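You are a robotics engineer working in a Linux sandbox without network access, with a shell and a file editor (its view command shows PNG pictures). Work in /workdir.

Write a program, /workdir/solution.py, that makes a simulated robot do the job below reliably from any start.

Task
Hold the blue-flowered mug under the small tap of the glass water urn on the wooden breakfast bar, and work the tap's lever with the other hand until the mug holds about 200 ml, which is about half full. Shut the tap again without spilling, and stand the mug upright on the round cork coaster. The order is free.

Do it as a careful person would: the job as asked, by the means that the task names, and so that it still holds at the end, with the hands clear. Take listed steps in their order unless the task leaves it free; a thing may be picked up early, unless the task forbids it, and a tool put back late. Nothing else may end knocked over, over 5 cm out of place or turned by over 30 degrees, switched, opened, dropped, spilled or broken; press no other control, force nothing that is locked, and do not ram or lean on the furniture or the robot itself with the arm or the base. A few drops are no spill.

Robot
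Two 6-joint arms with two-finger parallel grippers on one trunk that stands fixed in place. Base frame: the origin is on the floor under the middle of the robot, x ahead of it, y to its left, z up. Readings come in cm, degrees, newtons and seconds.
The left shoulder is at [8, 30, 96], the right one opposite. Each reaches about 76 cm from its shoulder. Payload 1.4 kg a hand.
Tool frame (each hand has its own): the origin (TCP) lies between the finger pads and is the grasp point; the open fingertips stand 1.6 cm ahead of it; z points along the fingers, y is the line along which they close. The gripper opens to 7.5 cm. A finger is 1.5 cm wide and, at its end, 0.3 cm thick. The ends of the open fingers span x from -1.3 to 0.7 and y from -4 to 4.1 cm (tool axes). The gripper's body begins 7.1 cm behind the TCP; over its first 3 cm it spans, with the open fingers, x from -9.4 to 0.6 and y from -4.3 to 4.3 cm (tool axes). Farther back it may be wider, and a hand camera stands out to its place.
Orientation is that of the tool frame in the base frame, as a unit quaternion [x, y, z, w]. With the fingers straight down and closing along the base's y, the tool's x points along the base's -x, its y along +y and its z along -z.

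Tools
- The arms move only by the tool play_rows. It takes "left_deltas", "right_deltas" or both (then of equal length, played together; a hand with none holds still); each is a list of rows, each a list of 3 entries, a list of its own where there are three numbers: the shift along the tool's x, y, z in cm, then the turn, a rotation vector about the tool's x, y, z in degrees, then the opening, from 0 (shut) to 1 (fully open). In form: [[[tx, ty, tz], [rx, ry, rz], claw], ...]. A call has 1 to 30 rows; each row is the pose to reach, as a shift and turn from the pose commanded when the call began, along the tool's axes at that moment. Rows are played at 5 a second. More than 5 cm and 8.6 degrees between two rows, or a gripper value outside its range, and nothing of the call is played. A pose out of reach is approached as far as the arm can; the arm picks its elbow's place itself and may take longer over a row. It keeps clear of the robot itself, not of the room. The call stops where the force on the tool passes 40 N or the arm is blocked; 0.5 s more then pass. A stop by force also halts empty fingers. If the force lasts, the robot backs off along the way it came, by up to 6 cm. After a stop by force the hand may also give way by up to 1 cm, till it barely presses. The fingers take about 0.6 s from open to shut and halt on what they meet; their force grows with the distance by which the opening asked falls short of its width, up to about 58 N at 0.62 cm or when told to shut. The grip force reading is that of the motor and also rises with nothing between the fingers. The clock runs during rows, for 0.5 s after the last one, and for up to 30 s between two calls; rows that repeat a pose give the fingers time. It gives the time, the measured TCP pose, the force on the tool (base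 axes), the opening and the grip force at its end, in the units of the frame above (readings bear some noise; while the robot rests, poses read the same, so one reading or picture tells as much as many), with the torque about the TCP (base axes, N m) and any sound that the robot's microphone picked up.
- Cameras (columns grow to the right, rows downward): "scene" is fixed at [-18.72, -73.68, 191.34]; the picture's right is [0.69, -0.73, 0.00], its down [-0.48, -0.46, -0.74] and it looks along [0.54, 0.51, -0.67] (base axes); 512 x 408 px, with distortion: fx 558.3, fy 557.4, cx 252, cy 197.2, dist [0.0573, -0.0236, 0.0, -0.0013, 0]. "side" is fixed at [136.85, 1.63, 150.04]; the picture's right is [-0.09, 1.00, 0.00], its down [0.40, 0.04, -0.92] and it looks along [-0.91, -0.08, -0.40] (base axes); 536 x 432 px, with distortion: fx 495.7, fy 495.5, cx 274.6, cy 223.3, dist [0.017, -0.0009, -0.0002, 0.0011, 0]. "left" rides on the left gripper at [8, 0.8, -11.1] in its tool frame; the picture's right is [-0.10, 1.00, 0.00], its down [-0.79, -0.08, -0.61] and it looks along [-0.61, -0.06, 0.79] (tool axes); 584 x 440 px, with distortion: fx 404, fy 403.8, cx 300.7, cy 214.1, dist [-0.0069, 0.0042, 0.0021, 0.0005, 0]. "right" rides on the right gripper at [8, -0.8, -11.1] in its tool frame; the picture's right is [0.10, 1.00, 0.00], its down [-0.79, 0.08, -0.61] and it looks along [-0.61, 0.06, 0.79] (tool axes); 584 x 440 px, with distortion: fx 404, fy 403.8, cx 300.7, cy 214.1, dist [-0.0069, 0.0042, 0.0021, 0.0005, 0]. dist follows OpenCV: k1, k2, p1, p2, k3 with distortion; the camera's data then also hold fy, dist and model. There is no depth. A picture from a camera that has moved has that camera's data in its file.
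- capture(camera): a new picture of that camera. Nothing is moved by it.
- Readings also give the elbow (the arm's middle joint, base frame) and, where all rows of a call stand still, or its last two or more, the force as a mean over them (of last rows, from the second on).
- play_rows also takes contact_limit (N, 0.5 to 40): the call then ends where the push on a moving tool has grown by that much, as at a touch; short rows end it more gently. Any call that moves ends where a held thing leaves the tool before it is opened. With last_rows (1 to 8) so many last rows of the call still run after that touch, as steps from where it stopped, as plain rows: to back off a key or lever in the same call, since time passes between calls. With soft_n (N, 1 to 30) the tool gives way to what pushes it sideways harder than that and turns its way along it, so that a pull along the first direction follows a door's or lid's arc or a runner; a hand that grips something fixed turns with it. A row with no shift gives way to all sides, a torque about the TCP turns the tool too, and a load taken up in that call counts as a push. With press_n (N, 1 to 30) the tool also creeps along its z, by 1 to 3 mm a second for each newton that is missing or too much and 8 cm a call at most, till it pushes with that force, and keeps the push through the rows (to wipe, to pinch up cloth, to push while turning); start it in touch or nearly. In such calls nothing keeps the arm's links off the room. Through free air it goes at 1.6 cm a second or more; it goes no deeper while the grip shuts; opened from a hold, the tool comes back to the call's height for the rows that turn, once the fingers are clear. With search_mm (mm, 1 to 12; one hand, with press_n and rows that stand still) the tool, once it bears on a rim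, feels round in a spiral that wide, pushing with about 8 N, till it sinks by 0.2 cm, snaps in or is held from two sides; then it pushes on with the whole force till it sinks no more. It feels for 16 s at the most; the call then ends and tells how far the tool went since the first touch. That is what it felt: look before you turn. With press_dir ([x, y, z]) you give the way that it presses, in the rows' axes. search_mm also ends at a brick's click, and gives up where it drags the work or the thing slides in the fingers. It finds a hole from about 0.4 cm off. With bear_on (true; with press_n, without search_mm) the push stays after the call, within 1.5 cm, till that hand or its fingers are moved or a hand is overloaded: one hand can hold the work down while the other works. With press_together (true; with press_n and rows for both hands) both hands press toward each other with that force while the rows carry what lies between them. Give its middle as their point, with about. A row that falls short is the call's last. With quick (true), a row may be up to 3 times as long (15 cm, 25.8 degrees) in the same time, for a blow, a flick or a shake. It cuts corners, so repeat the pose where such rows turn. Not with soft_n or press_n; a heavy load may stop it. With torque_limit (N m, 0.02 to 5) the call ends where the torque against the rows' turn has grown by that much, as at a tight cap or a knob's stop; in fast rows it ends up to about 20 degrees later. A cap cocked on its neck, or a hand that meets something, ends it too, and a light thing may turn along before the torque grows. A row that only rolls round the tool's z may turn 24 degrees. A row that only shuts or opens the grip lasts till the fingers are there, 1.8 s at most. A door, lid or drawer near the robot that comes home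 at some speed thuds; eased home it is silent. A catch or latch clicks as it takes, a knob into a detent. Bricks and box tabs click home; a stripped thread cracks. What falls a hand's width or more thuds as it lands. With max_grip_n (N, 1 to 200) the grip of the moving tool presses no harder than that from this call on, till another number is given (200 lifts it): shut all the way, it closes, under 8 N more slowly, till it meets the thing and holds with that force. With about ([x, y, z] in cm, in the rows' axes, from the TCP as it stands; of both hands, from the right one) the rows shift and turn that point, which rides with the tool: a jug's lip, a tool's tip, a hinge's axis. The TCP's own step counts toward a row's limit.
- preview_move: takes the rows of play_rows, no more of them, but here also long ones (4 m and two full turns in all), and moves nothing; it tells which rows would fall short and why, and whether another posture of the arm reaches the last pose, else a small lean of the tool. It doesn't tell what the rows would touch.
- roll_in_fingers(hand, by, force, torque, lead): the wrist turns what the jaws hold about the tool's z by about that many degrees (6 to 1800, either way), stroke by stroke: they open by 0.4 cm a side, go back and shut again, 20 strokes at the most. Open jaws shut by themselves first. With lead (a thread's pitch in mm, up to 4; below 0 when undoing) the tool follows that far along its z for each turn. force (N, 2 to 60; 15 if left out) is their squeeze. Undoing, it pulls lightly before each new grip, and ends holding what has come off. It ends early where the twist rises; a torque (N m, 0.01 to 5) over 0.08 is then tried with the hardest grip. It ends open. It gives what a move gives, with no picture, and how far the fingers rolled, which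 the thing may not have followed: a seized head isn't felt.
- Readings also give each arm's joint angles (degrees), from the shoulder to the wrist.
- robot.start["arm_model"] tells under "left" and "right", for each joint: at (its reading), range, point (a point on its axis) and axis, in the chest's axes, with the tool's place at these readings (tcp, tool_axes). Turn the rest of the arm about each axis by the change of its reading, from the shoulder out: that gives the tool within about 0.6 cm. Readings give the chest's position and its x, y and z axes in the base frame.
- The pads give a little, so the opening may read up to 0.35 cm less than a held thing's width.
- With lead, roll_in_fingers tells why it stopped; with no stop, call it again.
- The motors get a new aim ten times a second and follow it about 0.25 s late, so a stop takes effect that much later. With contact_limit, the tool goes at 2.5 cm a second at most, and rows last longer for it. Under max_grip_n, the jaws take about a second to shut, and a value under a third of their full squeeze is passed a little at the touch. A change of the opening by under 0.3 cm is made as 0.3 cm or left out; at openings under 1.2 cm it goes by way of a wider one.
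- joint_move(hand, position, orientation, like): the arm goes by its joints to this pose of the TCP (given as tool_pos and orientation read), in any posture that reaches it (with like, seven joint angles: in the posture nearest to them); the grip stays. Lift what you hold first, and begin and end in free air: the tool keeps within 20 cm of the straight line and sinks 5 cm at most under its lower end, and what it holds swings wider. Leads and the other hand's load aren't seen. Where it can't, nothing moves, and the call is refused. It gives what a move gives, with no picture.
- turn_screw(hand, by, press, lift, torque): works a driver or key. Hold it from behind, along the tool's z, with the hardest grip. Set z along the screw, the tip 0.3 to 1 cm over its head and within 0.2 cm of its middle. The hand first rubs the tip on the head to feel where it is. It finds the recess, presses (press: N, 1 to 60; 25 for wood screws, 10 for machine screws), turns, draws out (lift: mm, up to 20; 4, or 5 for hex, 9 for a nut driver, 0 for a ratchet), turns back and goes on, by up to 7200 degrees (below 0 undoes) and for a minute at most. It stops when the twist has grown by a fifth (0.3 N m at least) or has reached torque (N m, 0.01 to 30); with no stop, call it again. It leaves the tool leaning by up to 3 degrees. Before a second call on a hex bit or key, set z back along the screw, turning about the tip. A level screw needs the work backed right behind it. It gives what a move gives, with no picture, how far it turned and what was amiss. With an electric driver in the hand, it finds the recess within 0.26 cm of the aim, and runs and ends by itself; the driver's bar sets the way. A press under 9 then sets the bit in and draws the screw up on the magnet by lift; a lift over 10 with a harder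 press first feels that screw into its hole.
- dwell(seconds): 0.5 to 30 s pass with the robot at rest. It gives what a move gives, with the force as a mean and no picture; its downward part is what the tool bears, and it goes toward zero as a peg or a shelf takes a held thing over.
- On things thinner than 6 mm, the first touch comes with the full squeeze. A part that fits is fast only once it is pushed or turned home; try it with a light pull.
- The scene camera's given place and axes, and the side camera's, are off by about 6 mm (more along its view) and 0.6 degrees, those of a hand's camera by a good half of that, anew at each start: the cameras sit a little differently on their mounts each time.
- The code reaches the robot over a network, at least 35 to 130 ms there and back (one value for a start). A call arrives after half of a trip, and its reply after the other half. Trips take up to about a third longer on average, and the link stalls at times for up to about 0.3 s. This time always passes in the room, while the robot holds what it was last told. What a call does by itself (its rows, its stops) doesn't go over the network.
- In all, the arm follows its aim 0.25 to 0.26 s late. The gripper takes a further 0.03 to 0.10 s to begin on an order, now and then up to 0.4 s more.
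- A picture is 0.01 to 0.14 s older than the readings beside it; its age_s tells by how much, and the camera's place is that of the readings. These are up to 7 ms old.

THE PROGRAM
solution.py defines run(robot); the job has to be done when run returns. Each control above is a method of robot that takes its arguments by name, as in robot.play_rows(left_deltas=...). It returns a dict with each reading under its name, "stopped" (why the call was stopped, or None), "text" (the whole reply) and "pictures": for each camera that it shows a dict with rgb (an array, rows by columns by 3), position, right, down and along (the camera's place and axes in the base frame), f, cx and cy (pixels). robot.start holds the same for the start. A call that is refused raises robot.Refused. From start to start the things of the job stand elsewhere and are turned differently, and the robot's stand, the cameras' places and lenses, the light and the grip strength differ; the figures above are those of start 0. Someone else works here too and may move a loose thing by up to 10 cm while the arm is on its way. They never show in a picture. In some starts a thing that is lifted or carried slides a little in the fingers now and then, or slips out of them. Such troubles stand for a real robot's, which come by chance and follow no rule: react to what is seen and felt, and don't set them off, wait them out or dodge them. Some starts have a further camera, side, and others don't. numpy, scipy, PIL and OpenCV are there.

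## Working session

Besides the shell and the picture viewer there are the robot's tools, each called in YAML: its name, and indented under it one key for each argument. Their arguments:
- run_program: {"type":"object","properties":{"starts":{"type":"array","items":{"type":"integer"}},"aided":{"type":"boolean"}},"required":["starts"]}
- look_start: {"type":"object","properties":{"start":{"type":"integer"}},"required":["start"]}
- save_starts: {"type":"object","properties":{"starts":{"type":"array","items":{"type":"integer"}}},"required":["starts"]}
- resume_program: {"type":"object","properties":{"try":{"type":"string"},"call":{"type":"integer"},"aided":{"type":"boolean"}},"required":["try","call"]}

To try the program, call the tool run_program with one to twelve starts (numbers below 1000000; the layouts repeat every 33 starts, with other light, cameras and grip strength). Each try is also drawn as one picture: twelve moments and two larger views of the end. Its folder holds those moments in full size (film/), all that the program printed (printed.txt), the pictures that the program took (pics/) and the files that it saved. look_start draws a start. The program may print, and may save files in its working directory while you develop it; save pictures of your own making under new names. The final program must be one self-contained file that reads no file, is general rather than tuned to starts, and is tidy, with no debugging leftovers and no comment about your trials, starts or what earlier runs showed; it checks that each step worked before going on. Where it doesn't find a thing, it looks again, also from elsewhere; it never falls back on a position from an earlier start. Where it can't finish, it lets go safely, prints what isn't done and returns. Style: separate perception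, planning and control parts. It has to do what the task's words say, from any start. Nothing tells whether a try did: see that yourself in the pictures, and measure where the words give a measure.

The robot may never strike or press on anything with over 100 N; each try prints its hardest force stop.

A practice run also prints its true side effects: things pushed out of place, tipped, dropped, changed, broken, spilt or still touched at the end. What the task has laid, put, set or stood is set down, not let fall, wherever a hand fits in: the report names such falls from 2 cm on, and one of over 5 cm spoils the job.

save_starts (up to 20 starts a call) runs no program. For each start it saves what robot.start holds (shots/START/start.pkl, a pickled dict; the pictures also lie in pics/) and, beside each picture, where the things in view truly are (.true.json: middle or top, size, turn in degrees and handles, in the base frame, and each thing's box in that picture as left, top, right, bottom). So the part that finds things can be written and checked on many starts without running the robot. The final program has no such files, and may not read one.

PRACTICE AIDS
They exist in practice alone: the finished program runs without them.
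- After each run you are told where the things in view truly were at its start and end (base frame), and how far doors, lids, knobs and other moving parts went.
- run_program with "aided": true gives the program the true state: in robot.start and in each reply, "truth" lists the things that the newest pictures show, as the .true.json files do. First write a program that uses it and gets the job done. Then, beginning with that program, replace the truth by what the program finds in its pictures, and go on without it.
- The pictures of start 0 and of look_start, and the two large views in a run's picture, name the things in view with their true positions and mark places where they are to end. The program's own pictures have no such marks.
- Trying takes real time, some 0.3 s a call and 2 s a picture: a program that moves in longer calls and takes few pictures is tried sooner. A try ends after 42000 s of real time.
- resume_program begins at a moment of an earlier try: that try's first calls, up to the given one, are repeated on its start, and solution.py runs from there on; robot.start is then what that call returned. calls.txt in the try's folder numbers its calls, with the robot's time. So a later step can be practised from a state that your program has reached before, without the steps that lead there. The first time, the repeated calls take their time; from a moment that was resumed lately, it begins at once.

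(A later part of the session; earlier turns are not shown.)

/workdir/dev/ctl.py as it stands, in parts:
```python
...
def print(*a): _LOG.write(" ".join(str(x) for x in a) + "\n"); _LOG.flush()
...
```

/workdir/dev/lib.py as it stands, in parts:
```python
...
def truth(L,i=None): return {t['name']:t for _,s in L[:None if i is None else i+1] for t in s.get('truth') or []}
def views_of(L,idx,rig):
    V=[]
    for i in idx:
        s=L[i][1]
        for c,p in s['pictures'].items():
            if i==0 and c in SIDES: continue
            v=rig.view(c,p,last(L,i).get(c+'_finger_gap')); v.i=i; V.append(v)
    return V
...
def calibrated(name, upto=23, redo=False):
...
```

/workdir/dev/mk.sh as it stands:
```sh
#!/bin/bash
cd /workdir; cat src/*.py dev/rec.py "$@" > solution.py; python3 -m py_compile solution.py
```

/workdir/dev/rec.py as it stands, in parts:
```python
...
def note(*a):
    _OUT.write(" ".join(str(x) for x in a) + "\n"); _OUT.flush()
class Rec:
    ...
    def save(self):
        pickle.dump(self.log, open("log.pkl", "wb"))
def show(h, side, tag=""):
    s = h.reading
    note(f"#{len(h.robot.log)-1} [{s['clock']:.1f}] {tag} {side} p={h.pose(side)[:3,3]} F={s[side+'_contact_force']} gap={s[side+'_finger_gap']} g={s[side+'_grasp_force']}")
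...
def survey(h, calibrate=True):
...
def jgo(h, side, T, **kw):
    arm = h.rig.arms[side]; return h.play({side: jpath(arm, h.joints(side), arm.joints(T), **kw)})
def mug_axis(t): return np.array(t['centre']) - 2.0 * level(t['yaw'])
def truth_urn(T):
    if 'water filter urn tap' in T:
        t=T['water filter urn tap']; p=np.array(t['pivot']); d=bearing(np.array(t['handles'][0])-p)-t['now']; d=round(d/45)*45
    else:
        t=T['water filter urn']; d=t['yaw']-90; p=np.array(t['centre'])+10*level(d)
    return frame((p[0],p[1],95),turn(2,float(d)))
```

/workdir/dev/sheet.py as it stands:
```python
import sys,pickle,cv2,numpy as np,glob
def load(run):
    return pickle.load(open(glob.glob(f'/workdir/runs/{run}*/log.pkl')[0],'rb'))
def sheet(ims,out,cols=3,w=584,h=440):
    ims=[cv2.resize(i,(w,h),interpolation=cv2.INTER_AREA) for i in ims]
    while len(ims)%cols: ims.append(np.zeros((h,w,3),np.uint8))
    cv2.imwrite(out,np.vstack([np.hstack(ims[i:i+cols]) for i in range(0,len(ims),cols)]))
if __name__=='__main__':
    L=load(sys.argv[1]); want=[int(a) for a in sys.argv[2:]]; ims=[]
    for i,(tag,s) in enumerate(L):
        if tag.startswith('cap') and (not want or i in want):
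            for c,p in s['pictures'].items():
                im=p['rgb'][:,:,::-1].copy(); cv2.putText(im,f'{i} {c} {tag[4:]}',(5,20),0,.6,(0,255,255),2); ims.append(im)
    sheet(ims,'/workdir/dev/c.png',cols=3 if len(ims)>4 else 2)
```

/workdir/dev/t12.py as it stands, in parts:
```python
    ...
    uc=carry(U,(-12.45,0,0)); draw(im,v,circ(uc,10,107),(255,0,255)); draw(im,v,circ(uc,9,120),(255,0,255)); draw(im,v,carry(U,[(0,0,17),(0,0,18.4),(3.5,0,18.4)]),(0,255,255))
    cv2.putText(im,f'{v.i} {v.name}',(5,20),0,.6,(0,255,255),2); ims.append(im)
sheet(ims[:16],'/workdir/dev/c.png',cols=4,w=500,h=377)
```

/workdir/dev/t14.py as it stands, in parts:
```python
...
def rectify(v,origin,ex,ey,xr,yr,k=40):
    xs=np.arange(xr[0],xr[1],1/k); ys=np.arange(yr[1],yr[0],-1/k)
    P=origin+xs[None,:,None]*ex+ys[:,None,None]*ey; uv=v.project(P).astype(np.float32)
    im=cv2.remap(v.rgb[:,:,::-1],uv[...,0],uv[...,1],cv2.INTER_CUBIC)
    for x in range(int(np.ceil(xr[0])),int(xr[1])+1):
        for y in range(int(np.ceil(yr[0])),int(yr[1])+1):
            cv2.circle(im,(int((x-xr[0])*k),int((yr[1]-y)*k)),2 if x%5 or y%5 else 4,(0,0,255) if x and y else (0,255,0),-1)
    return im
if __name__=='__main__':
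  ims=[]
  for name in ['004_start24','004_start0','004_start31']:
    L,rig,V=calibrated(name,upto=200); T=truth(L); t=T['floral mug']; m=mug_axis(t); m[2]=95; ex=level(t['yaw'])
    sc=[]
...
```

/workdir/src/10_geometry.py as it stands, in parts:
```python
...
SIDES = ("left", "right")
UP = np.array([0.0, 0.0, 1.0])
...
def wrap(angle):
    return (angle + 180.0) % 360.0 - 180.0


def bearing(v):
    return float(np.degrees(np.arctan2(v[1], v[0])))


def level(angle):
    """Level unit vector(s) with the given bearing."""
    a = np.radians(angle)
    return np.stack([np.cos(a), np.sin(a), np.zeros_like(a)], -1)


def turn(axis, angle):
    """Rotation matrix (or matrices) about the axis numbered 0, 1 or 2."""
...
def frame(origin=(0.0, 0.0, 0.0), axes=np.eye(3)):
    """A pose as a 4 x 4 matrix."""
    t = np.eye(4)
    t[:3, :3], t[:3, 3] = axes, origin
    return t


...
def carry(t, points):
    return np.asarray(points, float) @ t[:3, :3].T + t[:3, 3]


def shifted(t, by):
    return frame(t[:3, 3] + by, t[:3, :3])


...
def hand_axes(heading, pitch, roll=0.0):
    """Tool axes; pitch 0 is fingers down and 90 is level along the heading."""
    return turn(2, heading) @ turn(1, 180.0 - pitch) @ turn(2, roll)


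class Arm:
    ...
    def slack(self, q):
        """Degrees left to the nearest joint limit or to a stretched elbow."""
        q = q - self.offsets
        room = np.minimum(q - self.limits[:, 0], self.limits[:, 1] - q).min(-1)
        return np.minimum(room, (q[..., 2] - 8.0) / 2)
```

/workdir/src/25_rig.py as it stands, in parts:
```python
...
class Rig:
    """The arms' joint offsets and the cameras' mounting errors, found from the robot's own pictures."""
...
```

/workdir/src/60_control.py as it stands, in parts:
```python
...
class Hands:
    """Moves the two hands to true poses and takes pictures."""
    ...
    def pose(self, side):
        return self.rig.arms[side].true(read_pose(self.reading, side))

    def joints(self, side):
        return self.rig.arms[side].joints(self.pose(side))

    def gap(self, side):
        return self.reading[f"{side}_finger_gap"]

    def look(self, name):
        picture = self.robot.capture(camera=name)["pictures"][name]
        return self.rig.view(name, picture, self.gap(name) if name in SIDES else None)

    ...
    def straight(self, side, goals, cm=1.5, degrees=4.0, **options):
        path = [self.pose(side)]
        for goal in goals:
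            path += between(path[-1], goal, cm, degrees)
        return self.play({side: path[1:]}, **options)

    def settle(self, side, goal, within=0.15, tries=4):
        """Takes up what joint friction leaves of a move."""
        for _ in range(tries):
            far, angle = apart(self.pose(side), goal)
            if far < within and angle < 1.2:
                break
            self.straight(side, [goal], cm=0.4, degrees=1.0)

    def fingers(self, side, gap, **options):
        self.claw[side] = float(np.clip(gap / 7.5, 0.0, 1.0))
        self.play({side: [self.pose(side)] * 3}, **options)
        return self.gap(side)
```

View /workdir/dev/c.png

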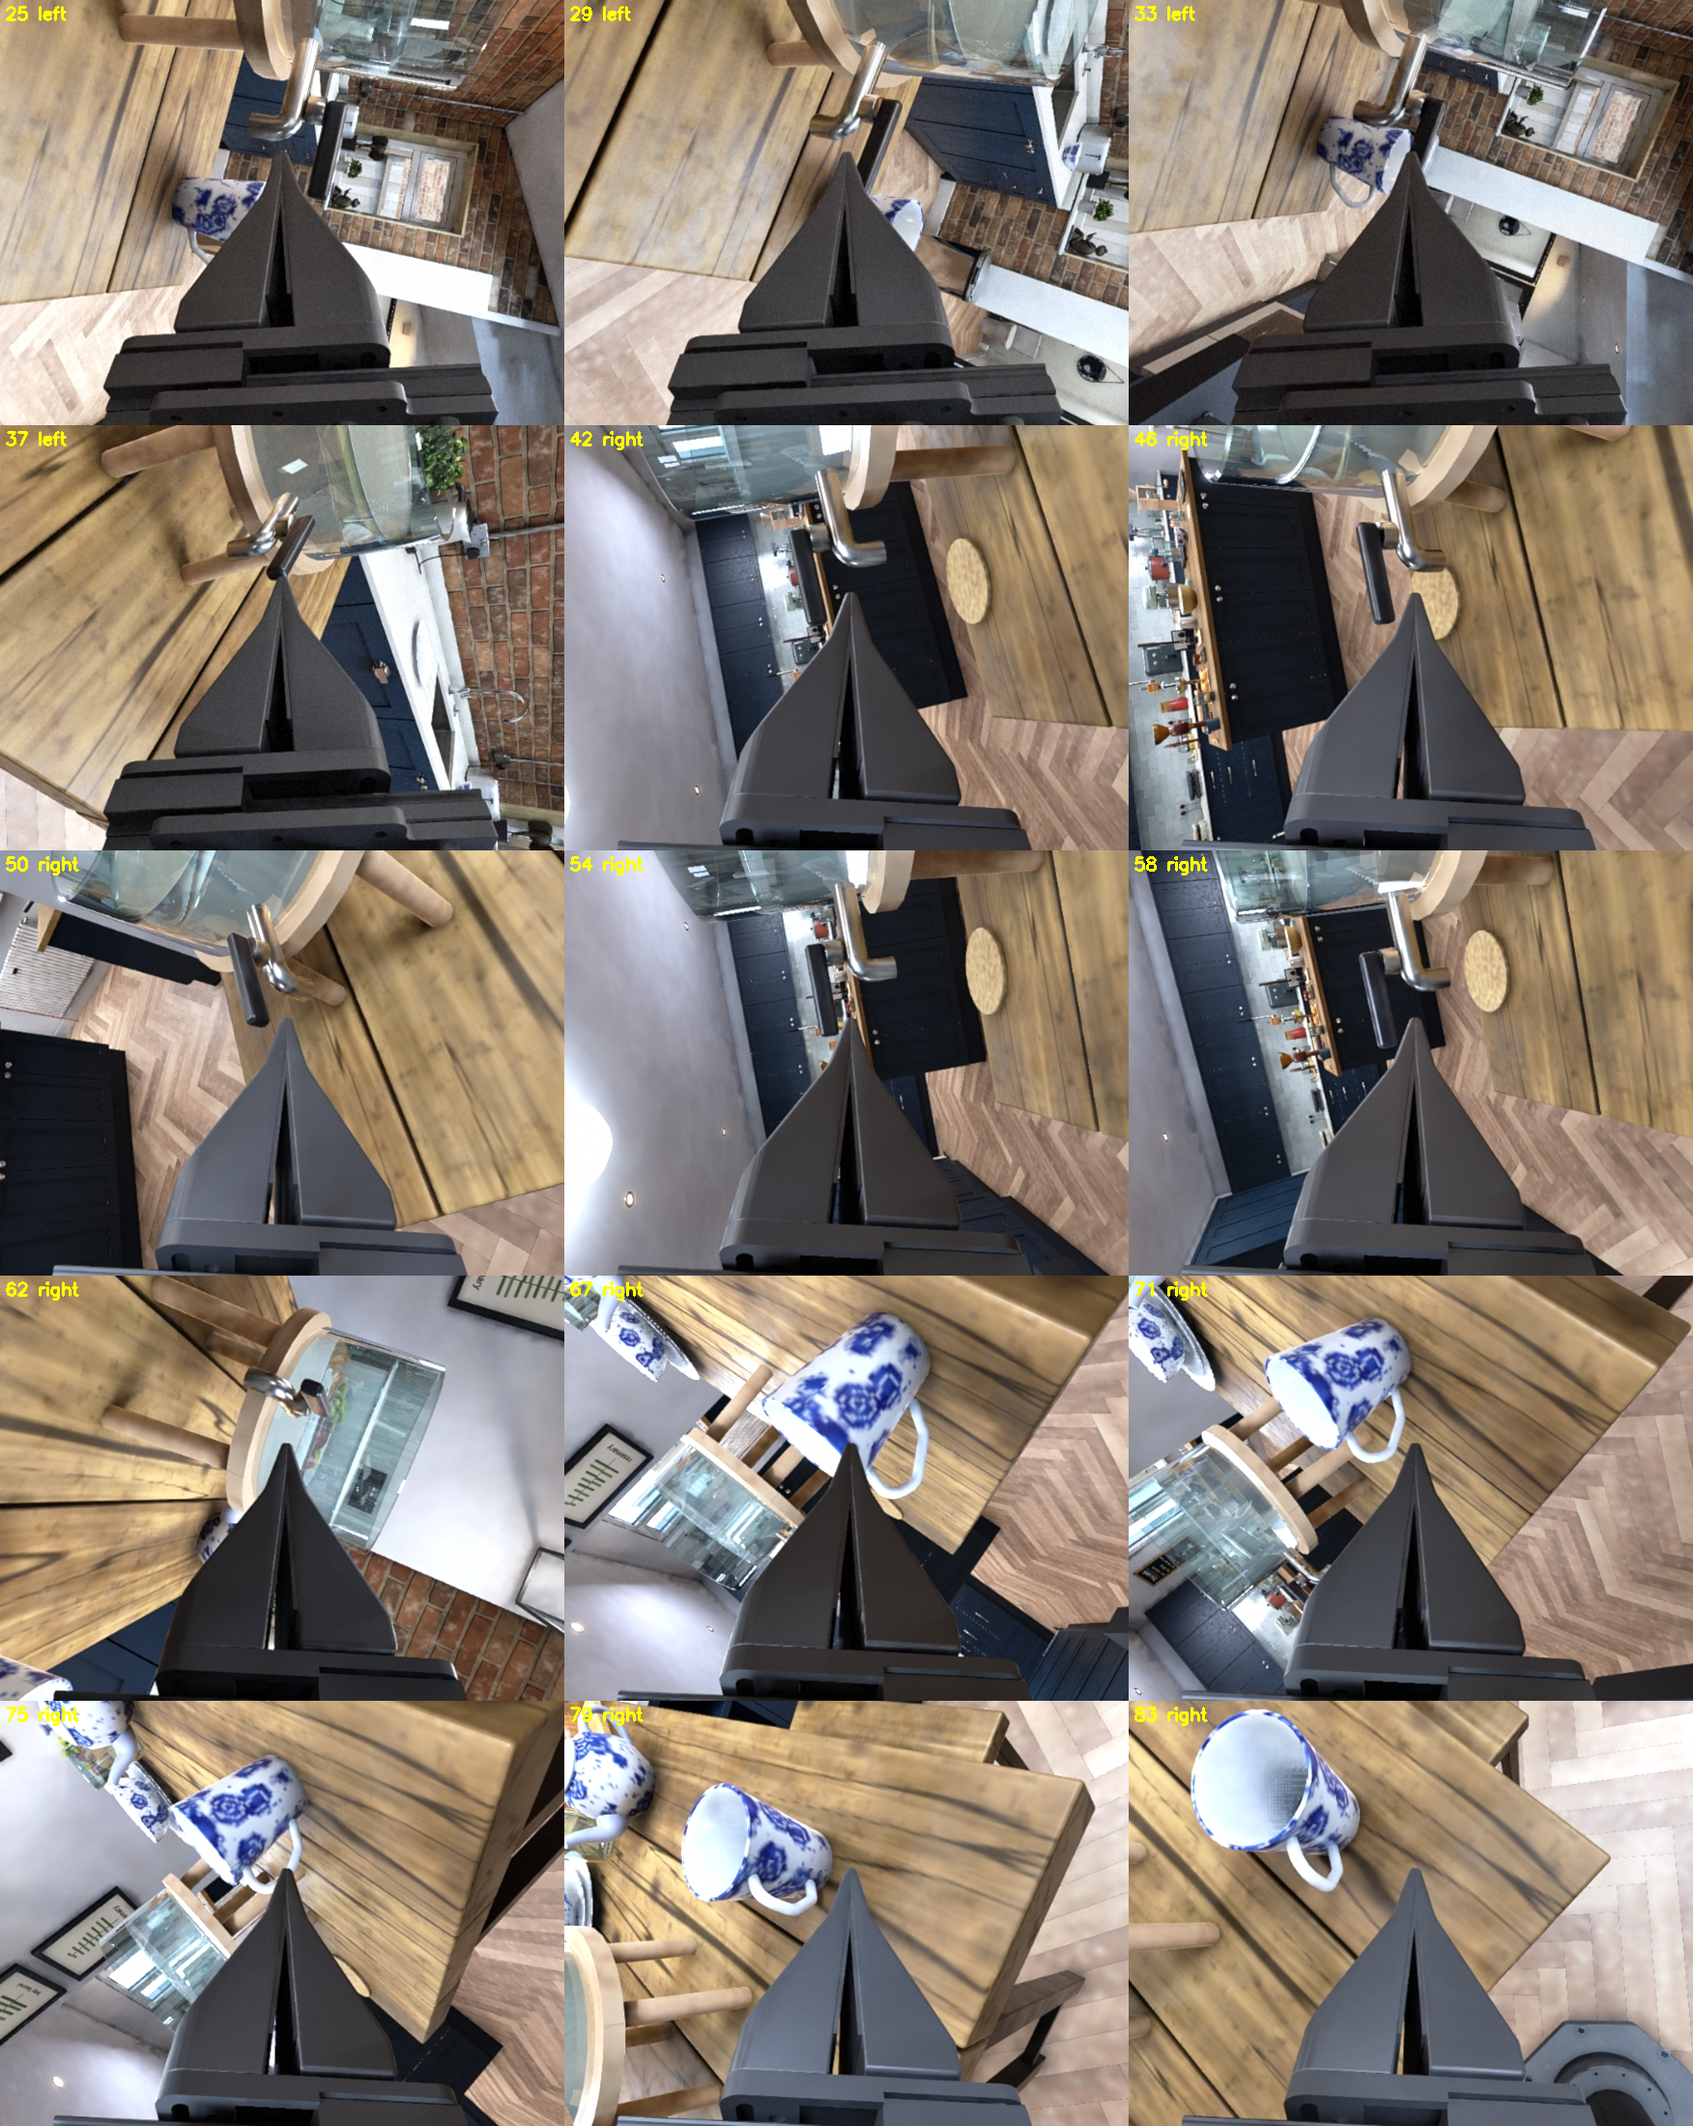

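```bash
cd /workdir; cat > dev/t16.py <<'EOF'
exec(open('/workdir/dev/t14.py').read().split("if __name__")[0])
L,rig,V=calibrated('007_start36',upto=64); T=truth(L); U=truth_urn(T)
print({s:rig.arms[s].offsets for s in SIDES},rig.mounts)
V=views_of(L,[25,29,33,42,46,54,67,71,75],rig); ims=[]
for v in V:
    if v.i<60: im=rectify(v,U[:3,3],U[:3,0],UP,(-8,8),(8,22))
    else:
        t=truth(L,v.i)['floral mug']; m=mug_axis(t); m[2]=95; im=rectify(v,m,level(t['yaw']),UP,(-6,10),(-2,12))
    cv2.putText(im,f'{v.i} {v.name}',(5,20),0,.6,(0,255,255),2); ims.append(im)
sheet(ims,'/workdir/dev/c.png',cols=3,w=640,h=560)
EOF
python3 dev/t16.py
```

```text
{'left': array([ 0.06,  0.82, -0.06,  2.34,  1.67,  2.51]), 'right': array([ 0.81,  0.52,  0.3 , -1.01, -0.06, -4.18])} {'scene': array([-0.27, -0.43, -0.11,  0.02,  0.08, -0.03]), 'right': array([ 0.  , -0.16, -0.12,  0.28, -0.31,  0.54]), 'left': array([-0.13,  0.13,  0.05,  0.32,  0.19, -0.4 ]), 'side': array([ 0.14, -0.56,  0.09, -0.03,  0.02,  0.02])}
```

View /workdir/dev/c.png

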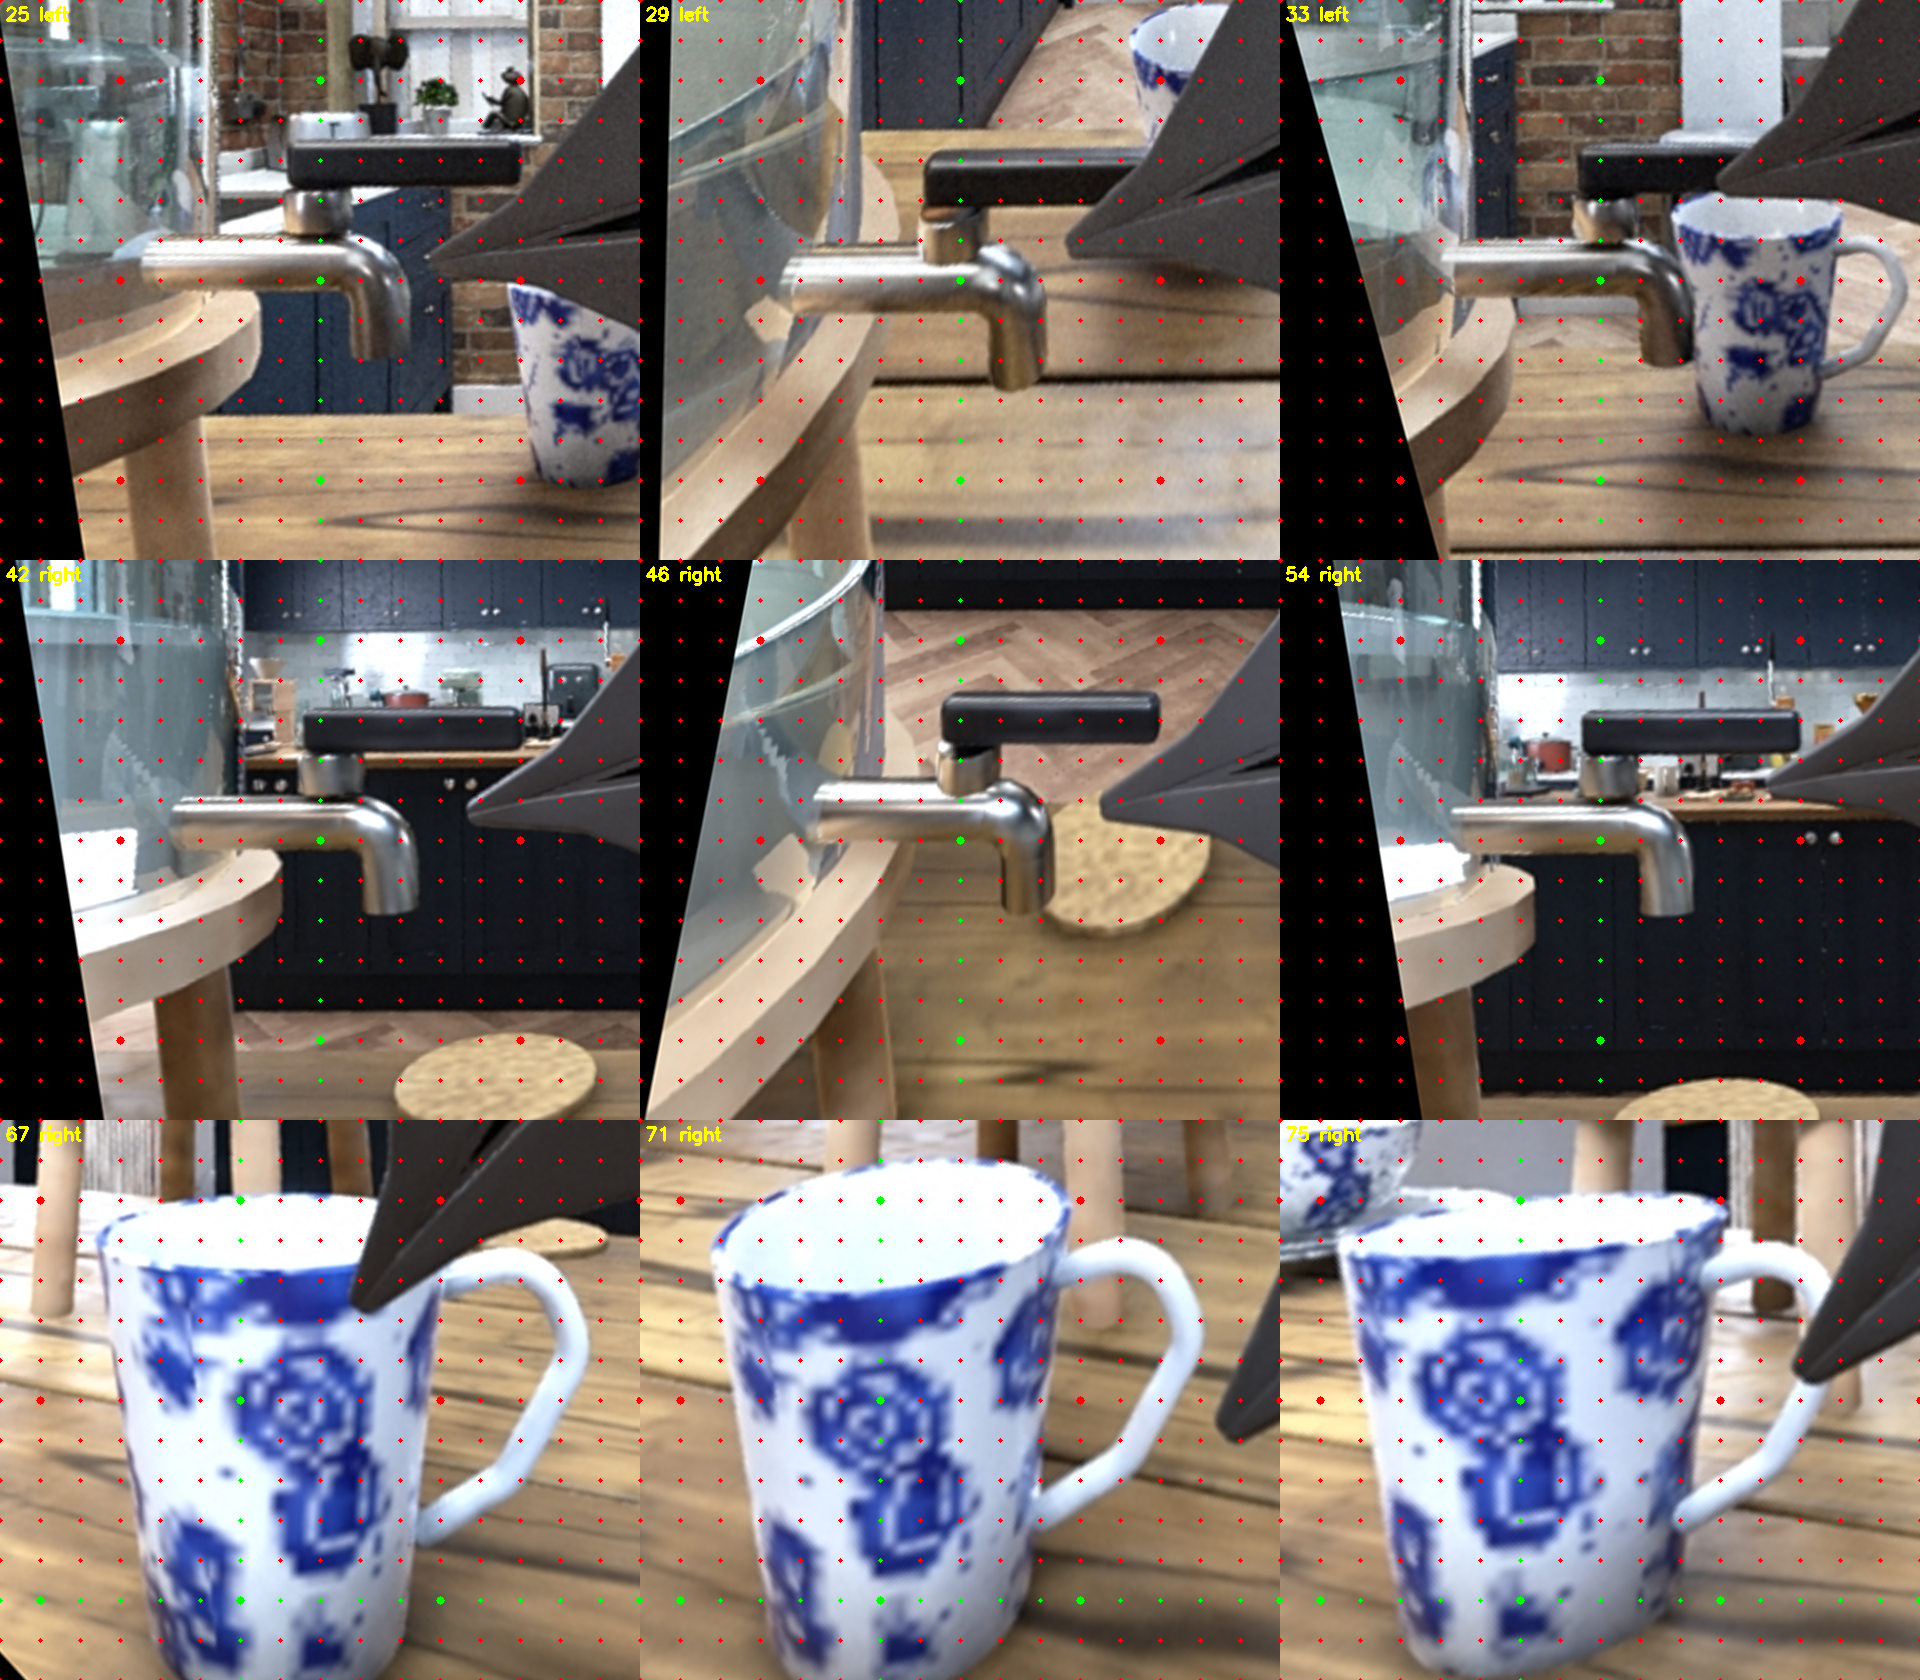

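```bash
cd /workdir; cat > dev/e5a.py <<'EOF'
def mugT(h, tag, cam='scene'):
    h.look(cam); t = h.robot.truth['floral mug']; note(tag, 'mug', mug_axis(t), t['yaw'], 'tilt', t['tilt'], t['foot_top_z'], {k: v for k, v in t.items() if k not in ('name','centre','size','yaw','tilt','foot_top_z','box')}); m = mug_axis(t); m[2] = 95 + DZ; return m, t['yaw']
DZ = -0.4
def back(P, cm=8): return P @ frame((0, 0, -cm))
def pinch(m, hd, pitch, sg):
    out = level(hd + 90 * sg); lean = Rotation.from_rotvec(level(hd) * -5 * sg, degrees=True).as_matrix()
    return frame(m + 3.75 * out + 9.0 * UP + 0.6 * level(hd), lean @ hand_axes(hd, pitch))
def handle(m, yaw, pitch): return frame(m + 6.3 * level(yaw) + 6.8 * UP, hand_axes(yaw + 180, pitch))
def first_part(robot, h):
    rig = h.rig
    survey(h)
    U = truth_urn(robot.truth); m, yaw = mugT(h, 'start')
    h.claw = {'left': 1.0, 'right': 4.2 / 7.5}
    hd = bearing(m - (8, -30, 0)) + 15; sg = -1 if abs(wrap(yaw - (hd - 90))) > 70 else 1
    G = pinch(m, hd, 50, sg); note('slack', rig.arms['right'].slack(rig.arms['right'].joints(G)))
    jgo(h, 'right', shifted(back(G, 4), 5 * UP)); h.look('right'); h.robot.dwell(seconds=2); m, yaw = mugT(h, 'before'); G = pinch(m, hd, 50, sg)
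    h.straight('right', [shifted(back(G, 1), 3.5 * UP)]); h.settle('right', shifted(back(G, 1), 3.5 * UP)); h.look('right')
    h.straight('right', [G], cm=0.6); h.settle('right', G); show(h, 'right', 'at rim'); h.look('right'); mugT(h, 'at rim')
    h.fingers('right', 0); show(h, 'right', 'shut'); h.look('right'); mugT(h, 'shut')
    h.straight('right', [shifted(G, 2.0 * UP)], cm=0.5); show(h, 'right', 'lifted'); h.look('right'); mugT(h, 'lifted')
    S = carry(U, (10, 0, DZ)); rot = float(np.clip(wrap(bearing((8, 30, 0) - S) - 15 - yaw), -10, 50))
    M = frame(S, turn(2, rot)) @ frame(-m); G2 = M @ G; note('slack', rig.arms['right'].slack(rig.arms['right'].joints(G2)))
    mid = carry(U, (10, 12, DZ))
    h.straight('right', [shifted(frame(mid, turn(2, rot / 2)) @ frame(-m) @ G, 2 * UP), shifted(G2, 2 * UP)], cm=1.0); show(h, 'right', 'carried'); h.look('right'); mugT(h, 'carried')
    for k in range(6):
        h.straight('right', [shifted(G2, (1.5 - 0.5 * k) * UP)], cm=0.25); show(h, 'right', f'down {k}'); mugT(h, 'down')
    h.fingers('right', 4.2); mugT(h, 'open')
    h.straight('right', [shifted(back(h.pose('right'), 1), 4.5 * UP)], cm=0.7); h.straight('right', [shifted(back(h.pose('right'), 8), (0, -6, 0))]); h.look('right')
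    m, yaw = mugT(h, 'staged')
    H = handle(m, yaw, 55); note('slack', rig.arms['left'].slack(rig.arms['left'].joints(H)))
    h.claw['left'] = 4 / 7.5
    jgo(h, 'left', back(H, 8)); h.look('left'); h.straight('left', [back(H, 4)]); h.settle('left', back(H, 4)); h.look('left')
    h.straight('left', [H], cm=0.6); h.settle('left', H); show(h, 'left', 'at handle'); h.look('left'); mugT(h, 'at handle')
    h.fingers('left', 0); show(h, 'left', 'shut'); h.look('left'); h.look('right'); mugT(h, 'shut')
    h.straight('left', [shifted(H, 2.0 * UP)], cm=0.4); show(h, 'left', 'lifted'); h.look('left'); h.look('right'); mugT(h, 'lifted')
    h.robot.dwell(seconds=5); mugT(h, 'waited')
    return U, m, yaw, H
EOF
cat > dev/e5.py <<'EOF'
def run(robot):
    robot = Rec(robot); h = Hands(robot, Rig(robot.start)); rig = h.rig
    try:
        first_part(robot, h)
    finally:
        robot.save()
EOF
dev/mk.sh dev/e5a.py dev/e5.py
```

```text
(no output)
```

run_program:
  starts: [3]
  aided: true

```text
start 3: the program ran to its end; ended at 90 s after 84 calls; force stops 0; side effects: none; picture: runs/008_start3/film.png
truly, at the start (base frame, cm): floral mug middle [58.5, -23.8, 100.0], turned 156.0 degrees; cork coaster middle [64.4, 19.6, 95.3], turned -172.0 degrees
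truly, at the end (base frame, cm): floral mug middle [61.7, 4.1, 100.0], turned 139.0 degrees; cork coaster middle [64.4, 19.6, 95.3], turned -172.0 degrees; water filter urn tap middle [62.9, 1.1, 113.1], turned to 0.0 degrees (shut 0.0, open 80.0); water filter urn middle [74.5, 1.1, 107.5], turned -90.0 degrees
truly, parts that move: water filter urn tap turns from 0 (shut) to 80 (open) degrees: 0 at the start, 0 to 0 on the way, 0 at the end
```

```bash
cd /workdir; cat runs/008_start3/out.txt
```

```text
{'left': 898, 'right': 933} [array([-0.18,  0.21,  0.05,  2.31,  1.61,  3.08]), array([ 0.08, -0.05,  0.07, -0.65,  0.16, -4.16])] {'scene': array([ 0.26, -0.36,  0.29, -0.02, -0.14,  0.26]), 'right': array([ 0.2 , -0.04, -0.09, -0.07, -0.48,  0.69]), 'left': array([-0.09,  0.11,  0.19, -0.26,  0.03,  0.32]), 'side': array([-0.03,  0.08, -0.26, -0.02,  0.05, -0.05])}
start mug [ 60.33 -24.61 100.  ] 156.0 tilt 0 [95.0, 105.0] {}
slack 17.083334090583804
before mug [ 60.33 -24.61 100.  ] 156.0 tilt 0 [95.0, 105.0] {}
#35 [48.4] at rim right p=[ 62.16 -27.87 103.64] F=[7.5, -0.2, 2.6] gap=4.24 g=0.0
at rim mug [ 60.33 -24.61 100.  ] 156.0 tilt 0 [95.0, 105.0] {}
#38 [49.9] shut right p=[ 62.09 -27.76 103.81] F=[4.9, -1.6, 2.6] gap=0.86 g=50.4
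shut mug [ 60.48 -24.51 100.1 ] 153.0 tilt 2 [94.8, 105.3] {}
#41 [51.4] lifted right p=[ 61.58 -28.03 104.95] F=[-8.3, 0.1, -6.6] gap=0.78 g=50.1
lifted mug [ 60.31 -24.63 101.  ] 149.0 tilt 4 [95.6, 106.4] {}
slack 18.814344374678427
#44 [57.5] carried right p=[ 55.68  -2.88 105.17] F=[-4.0, -4.1, -3.3] gap=0.76 g=49.7
carried mug [ 55.13   0.51 100.9 ] 140.0 tilt 6 [95.3, 106.5] {}
#47 [58.6] down 0 right p=[ 55.8   -2.62 105.21] F=[-1.0, -1.1, -1.5] gap=0.76 g=49.9
down mug [ 55.21   0.89 101.  ] 139.0 tilt 5 [95.4, 106.6] {}
#49 [59.9] down 1 right p=[ 56.04  -2.36 104.26] F=[5.4, 2.8, 2.2] gap=0.76 g=50.2
down mug [ 55.51   1.19 100.1 ] 139.0 tilt 5 [94.5, 105.7] {}
#51 [60.9] down 2 right p=[ 55.99  -2.37 104.29] F=[10.6, 6.8, 3.9] gap=0.76 g=49.8
down mug [ 55.51   1.19 100.1 ] 139.0 tilt 5 [94.5, 105.8] {}
#53 [62.1] down 3 right p=[ 55.89  -2.42 104.19] F=[-2.2, -1.1, -0.4] gap=0.76 g=50.3
down mug [ 55.41   1.19 100.1 ] 139.0 tilt 6 [94.4, 105.9] {}
#55 [63.9] down 4 right p=[ 55.82  -2.44 104.14] F=[-8.0, -4.9, -4.7] gap=0.76 g=50.0
down mug [ 55.41   1.19 100.1 ] 139.0 tilt 6 [94.4, 105.9] {}
#57 [65.9] down 5 right p=[ 55.97  -2.35 104.08] F=[-0.7, -0.7, 4.1] gap=0.76 g=50.1
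down mug [ 55.61   1.29 100.2 ] 139.0 tilt 6 [94.3, 106.0] {}
open mug [ 56.24   1.11 100.  ] 136.0 tilt 0 [95.0, 105.0] {}
staged mug [ 56.24   1.11 100.  ] 136.0 tilt 0 [95.0, 105.0] {}
slack 34.310758488981044
#72 [80.7] at handle left p=[ 51.75   5.37 101.32] F=[-7.6, 4.7, -3.3] gap=4.0 g=0.2
at handle mug [ 63.21   2.79 100.  ] 139.0 tilt 0 [95.0, 105.0] {}
#75 [82.2] shut left p=[ 51.78   5.4  101.35] F=[-2.3, 1.9, -1.8] gap=0.0 g=38.1
shut mug [ 63.21   2.79 100.  ] 139.0 tilt 0 [95.0, 105.0] {}
#79 [84.2] lifted left p=[ 51.87   5.44 103.31] F=[-3.8, 1.7, -1.9] gap=0.0 g=39.0
lifted mug [ 63.21   2.79 100.  ] 139.0 tilt 0 [95.0, 105.0] {}
waited mug [ 63.21   2.79 100.  ] 139.0 tilt 0 [95.0, 105.0] {}
```

```bash
cd /workdir; python3 - <<'EOF'
exec(open('/workdir/dev/lib.py').read())
L=load('008_start3')
prev=None
for i,(t,s) in enumerate(L):
    for x in s.get('truth') or []:
        if x['name']=='floral mug' and x['centre']!=prev and i>56: print(i,t,s.get('clock'),x['centre'],x['yaw']); prev=x['centre']
idx=[i for i,(t,s) in enumerate(L) if t.startswith('cap') and i>22 and 'scene' not in s['pictures']]
print(idx)
import subprocess
subprocess.run(['python3','dev/sheet.py','008_start3']+[str(i) for i in idx[:12]])
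EOF
```

```text
57 play_rows 65.9 [54.1, 2.6, 100.2] 139.0
59 play_rows 67.4 [54.8, 2.5, 100.0] 136.0
65 play_rows 75.1 [61.7, 4.1, 100.0] 139.0
[25, 33, 36, 39, 42, 45, 63, 66, 69, 73, 76, 77, 80, 81]
```

View /workdir/dev/c.png

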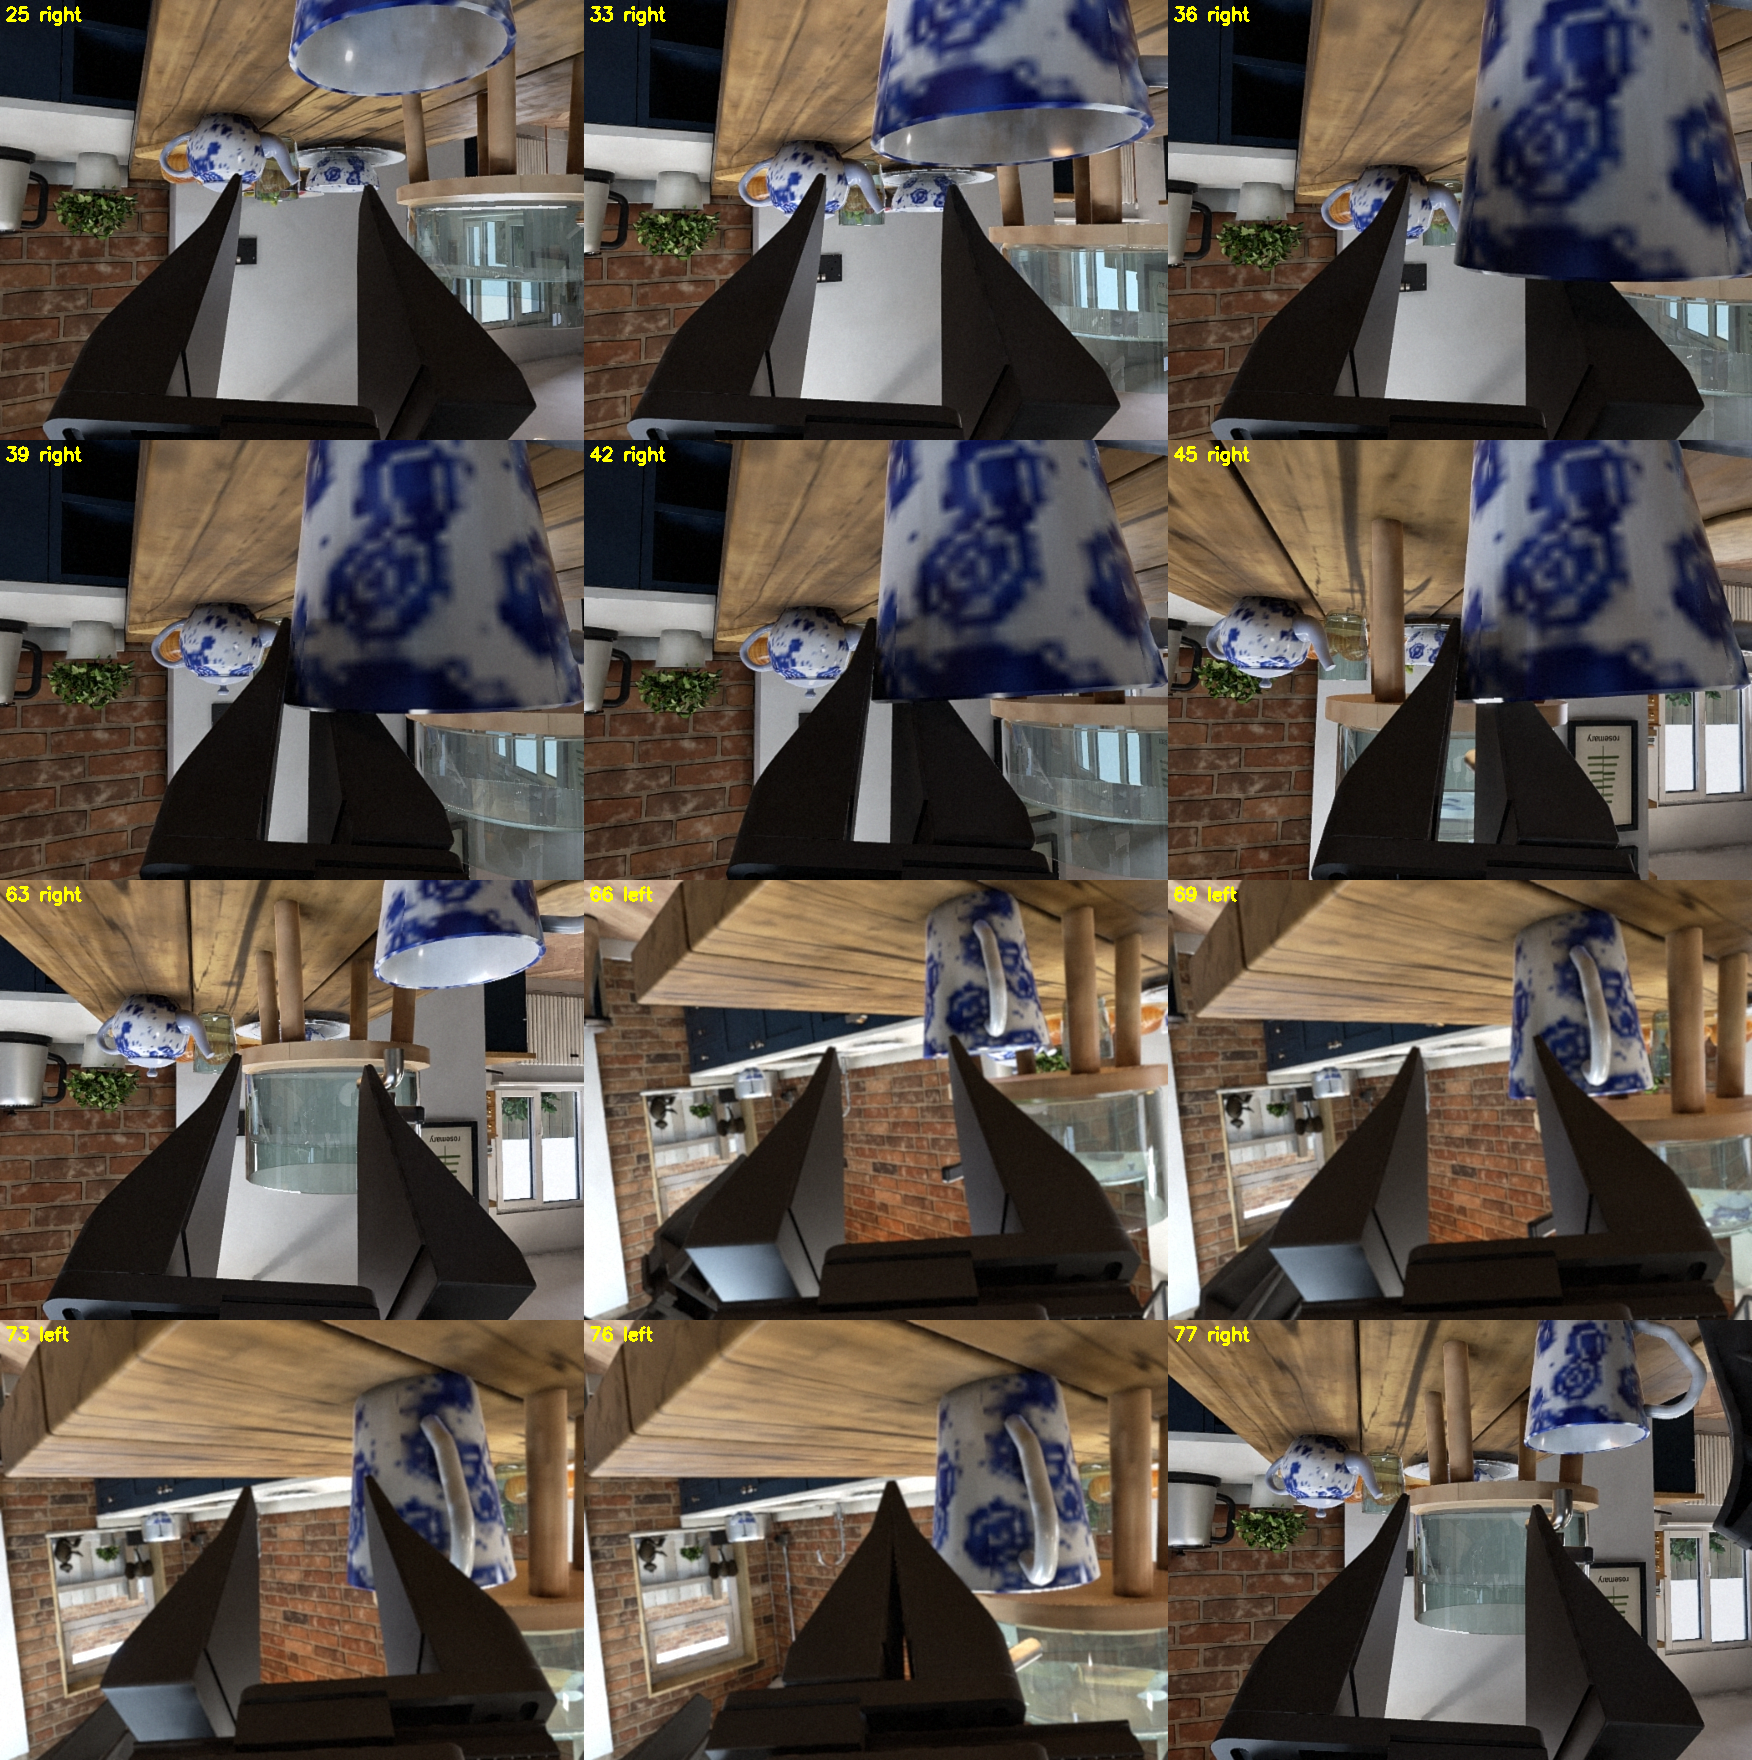

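```bash
cd /workdir; sed -n 60,72p runs/008_start3/calls.txt; cat > dev/mkres.py <<'EOF'
# usage: mkres.py <run> : writes dev/res.py, which restores that run's calibration for a resumed experiment
exec(open('/workdir/dev/lib.py').read())
import base64
name=sys.argv[1]; f=f'/workdir/runs/{name}/rig.pkl'
L,rig,V=calibrated(name) if not os.path.exists(f) else (load(name),None,None)
st=pickle.load(open(f,'rb')) if rig is None else dict(off={s:rig.arms[s].offsets for s in SIDES},mounts=rig.mounts)
s0={k:v for k,v in L[0][1].items() if k!='truth'}; s0['pictures']={n:{**p,'rgb':np.zeros((8,8,3),np.uint8)} for n,p in s0['pictures'].items()}
blob=base64.b64encode(pickle.dumps((s0,st,truth(L)))).decode()
open('/workdir/dev/res.py','w').write(f'''
def resumed(robot):
    import base64
    s0, st, tr = pickle.loads(base64.b64decode("{blob}"))
    rig = Rig(s0); rig.mounts = st["mounts"]
    for s in SIDES: rig.arms[s].offsets = st["off"][s]
    robot = Rec(robot); robot.truth = {{**tr, **robot.truth}}; h = Hands(robot, rig); h.st = st
    if "clock" not in h.reading: h.reading = robot.dwell(seconds=0.5)
    h.claw = {{s: 0.0 if h.reading[s + "_grasp_force"] > 10 else min(1.0, h.gap(s) / 7.5) for s in SIDES}}
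    return robot, h
''')
EOF
python3 dev/mkres.py 008_start3
cat > dev/e6.py <<'EOF'
def run(robot):
    robot, h = resumed(robot); rig = h.rig
    try:
        U = truth_urn(robot.truth); m, yaw = mugT(h, 'staged')
        H = handle(m, yaw, 55); note('slack', rig.arms['left'].slack(rig.arms['left'].joints(H)))
        h.straight('left', [back(H, 4)]); h.settle('left', back(H, 4)); h.look('left')
        h.straight('left', [H], cm=0.6); h.settle('left', H); show(h, 'left', 'at handle'); h.look('left'); mugT(h, 'at handle')
        h.fingers('left', 0); show(h, 'left', 'shut'); h.look('left'); h.look('right'); mugT(h, 'shut')
        H2 = shifted(H, carry(U, (3.0, 0, 1.8 + DZ)) - m)
        h.straight('left', [shifted(H, 1.8 * UP), H2], cm=0.4); h.settle('left', H2); show(h, 'left', 'lifted'); h.look('left'); h.look('right'); mugT(h, 'lifted')
        robot.dwell(seconds=10); mugT(h, 'waited')
    finally:
        robot.save()
EOF
dev/mk.sh dev/res.py dev/e5a.py dev/e6.py
```

```text
60 67.4 s capture
61 69.8 s play_rows
62 72.0 s play_rows
63 72.1 s capture
64 72.1 s capture
65 75.1 s play_rows
66 75.2 s capture
67 76.4 s play_rows
68 77.1 s play_rows
69 77.2 s capture
70 79.2 s play_rows
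71 80.0 s play_rows
72 80.7 s play_rows
```

resume_program:
  try: "008_start3"
  call: 65
  aided: true

```text
start 3: the program ran to its end; ended at 104 s after 24 calls; force stops 0; side effects: mug is still touched; picture: runs/009_start3/film.png
truly, at the start (base frame, cm): floral mug middle [58.5, -23.8, 100.0], turned 156.0 degrees; cork coaster middle [64.4, 19.6, 95.3], turned -172.0 degrees
truly, at the end (base frame, cm): floral mug middle [60.0, 2.2, 102.1], turned 139.0 degrees; cork coaster middle [64.4, 19.6, 95.3], turned -172.0 degrees; water filter urn tap middle [62.9, 1.1, 113.1], turned to 0.0 degrees (shut 0.0, open 80.0); water filter urn middle [74.5, 1.1, 107.5], turned -90.0 degrees
truly, parts that move: water filter urn tap turns from 0 (shut) to 80 (open) degrees: 0 at the start, 0 to 0 on the way, 0 at the end
```

```bash
cd /workdir; ls -d runs/009*; cat runs/009*/out.txt; python3 - <<'EOF'
exec(open('/workdir/dev/lib.py').read())
L=load('009')
idx=[i for i,(t,s) in enumerate(L) if t.startswith('cap') and 'scene' not in s['pictures']]
import subprocess
subprocess.run(['python3','dev/sheet.py','009']+[str(i) for i in idx[:12]])
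EOF
```

```text
runs/009_start3
staged mug [ 63.21   2.79 100.  ] 139.0 tilt 0 [95.0, 105.0] {}
slack 24.898204326681146
#9 [83.5] at handle left p=[ 58.55   7.   101.17] F=[-3.9, 0.6, -0.8] gap=4.0 g=0.0
at handle mug [ 63.21   2.79 100.  ] 139.0 tilt 0 [95.0, 105.0] {}
#12 [85.2] shut left p=[ 58.36   6.92 101.06] F=[-1.9, 0.9, -0.7] gap=0.62 g=50.3
shut mug [ 63.31   2.79 100.  ] 139.0 tilt 0 [95.0, 105.1] {}
#19 [92.7] lifted left p=[ 56.66   5.13 103.26] F=[7.1, -2.8, -1.3] gap=0.62 g=49.6
lifted mug [ 61.51   0.89 102.  ] 139.0 tilt 0 [96.9, 107.1] {}
waited mug [ 61.51   0.89 102.1 ] 139.0 tilt 0 [97.0, 107.2] {}
```

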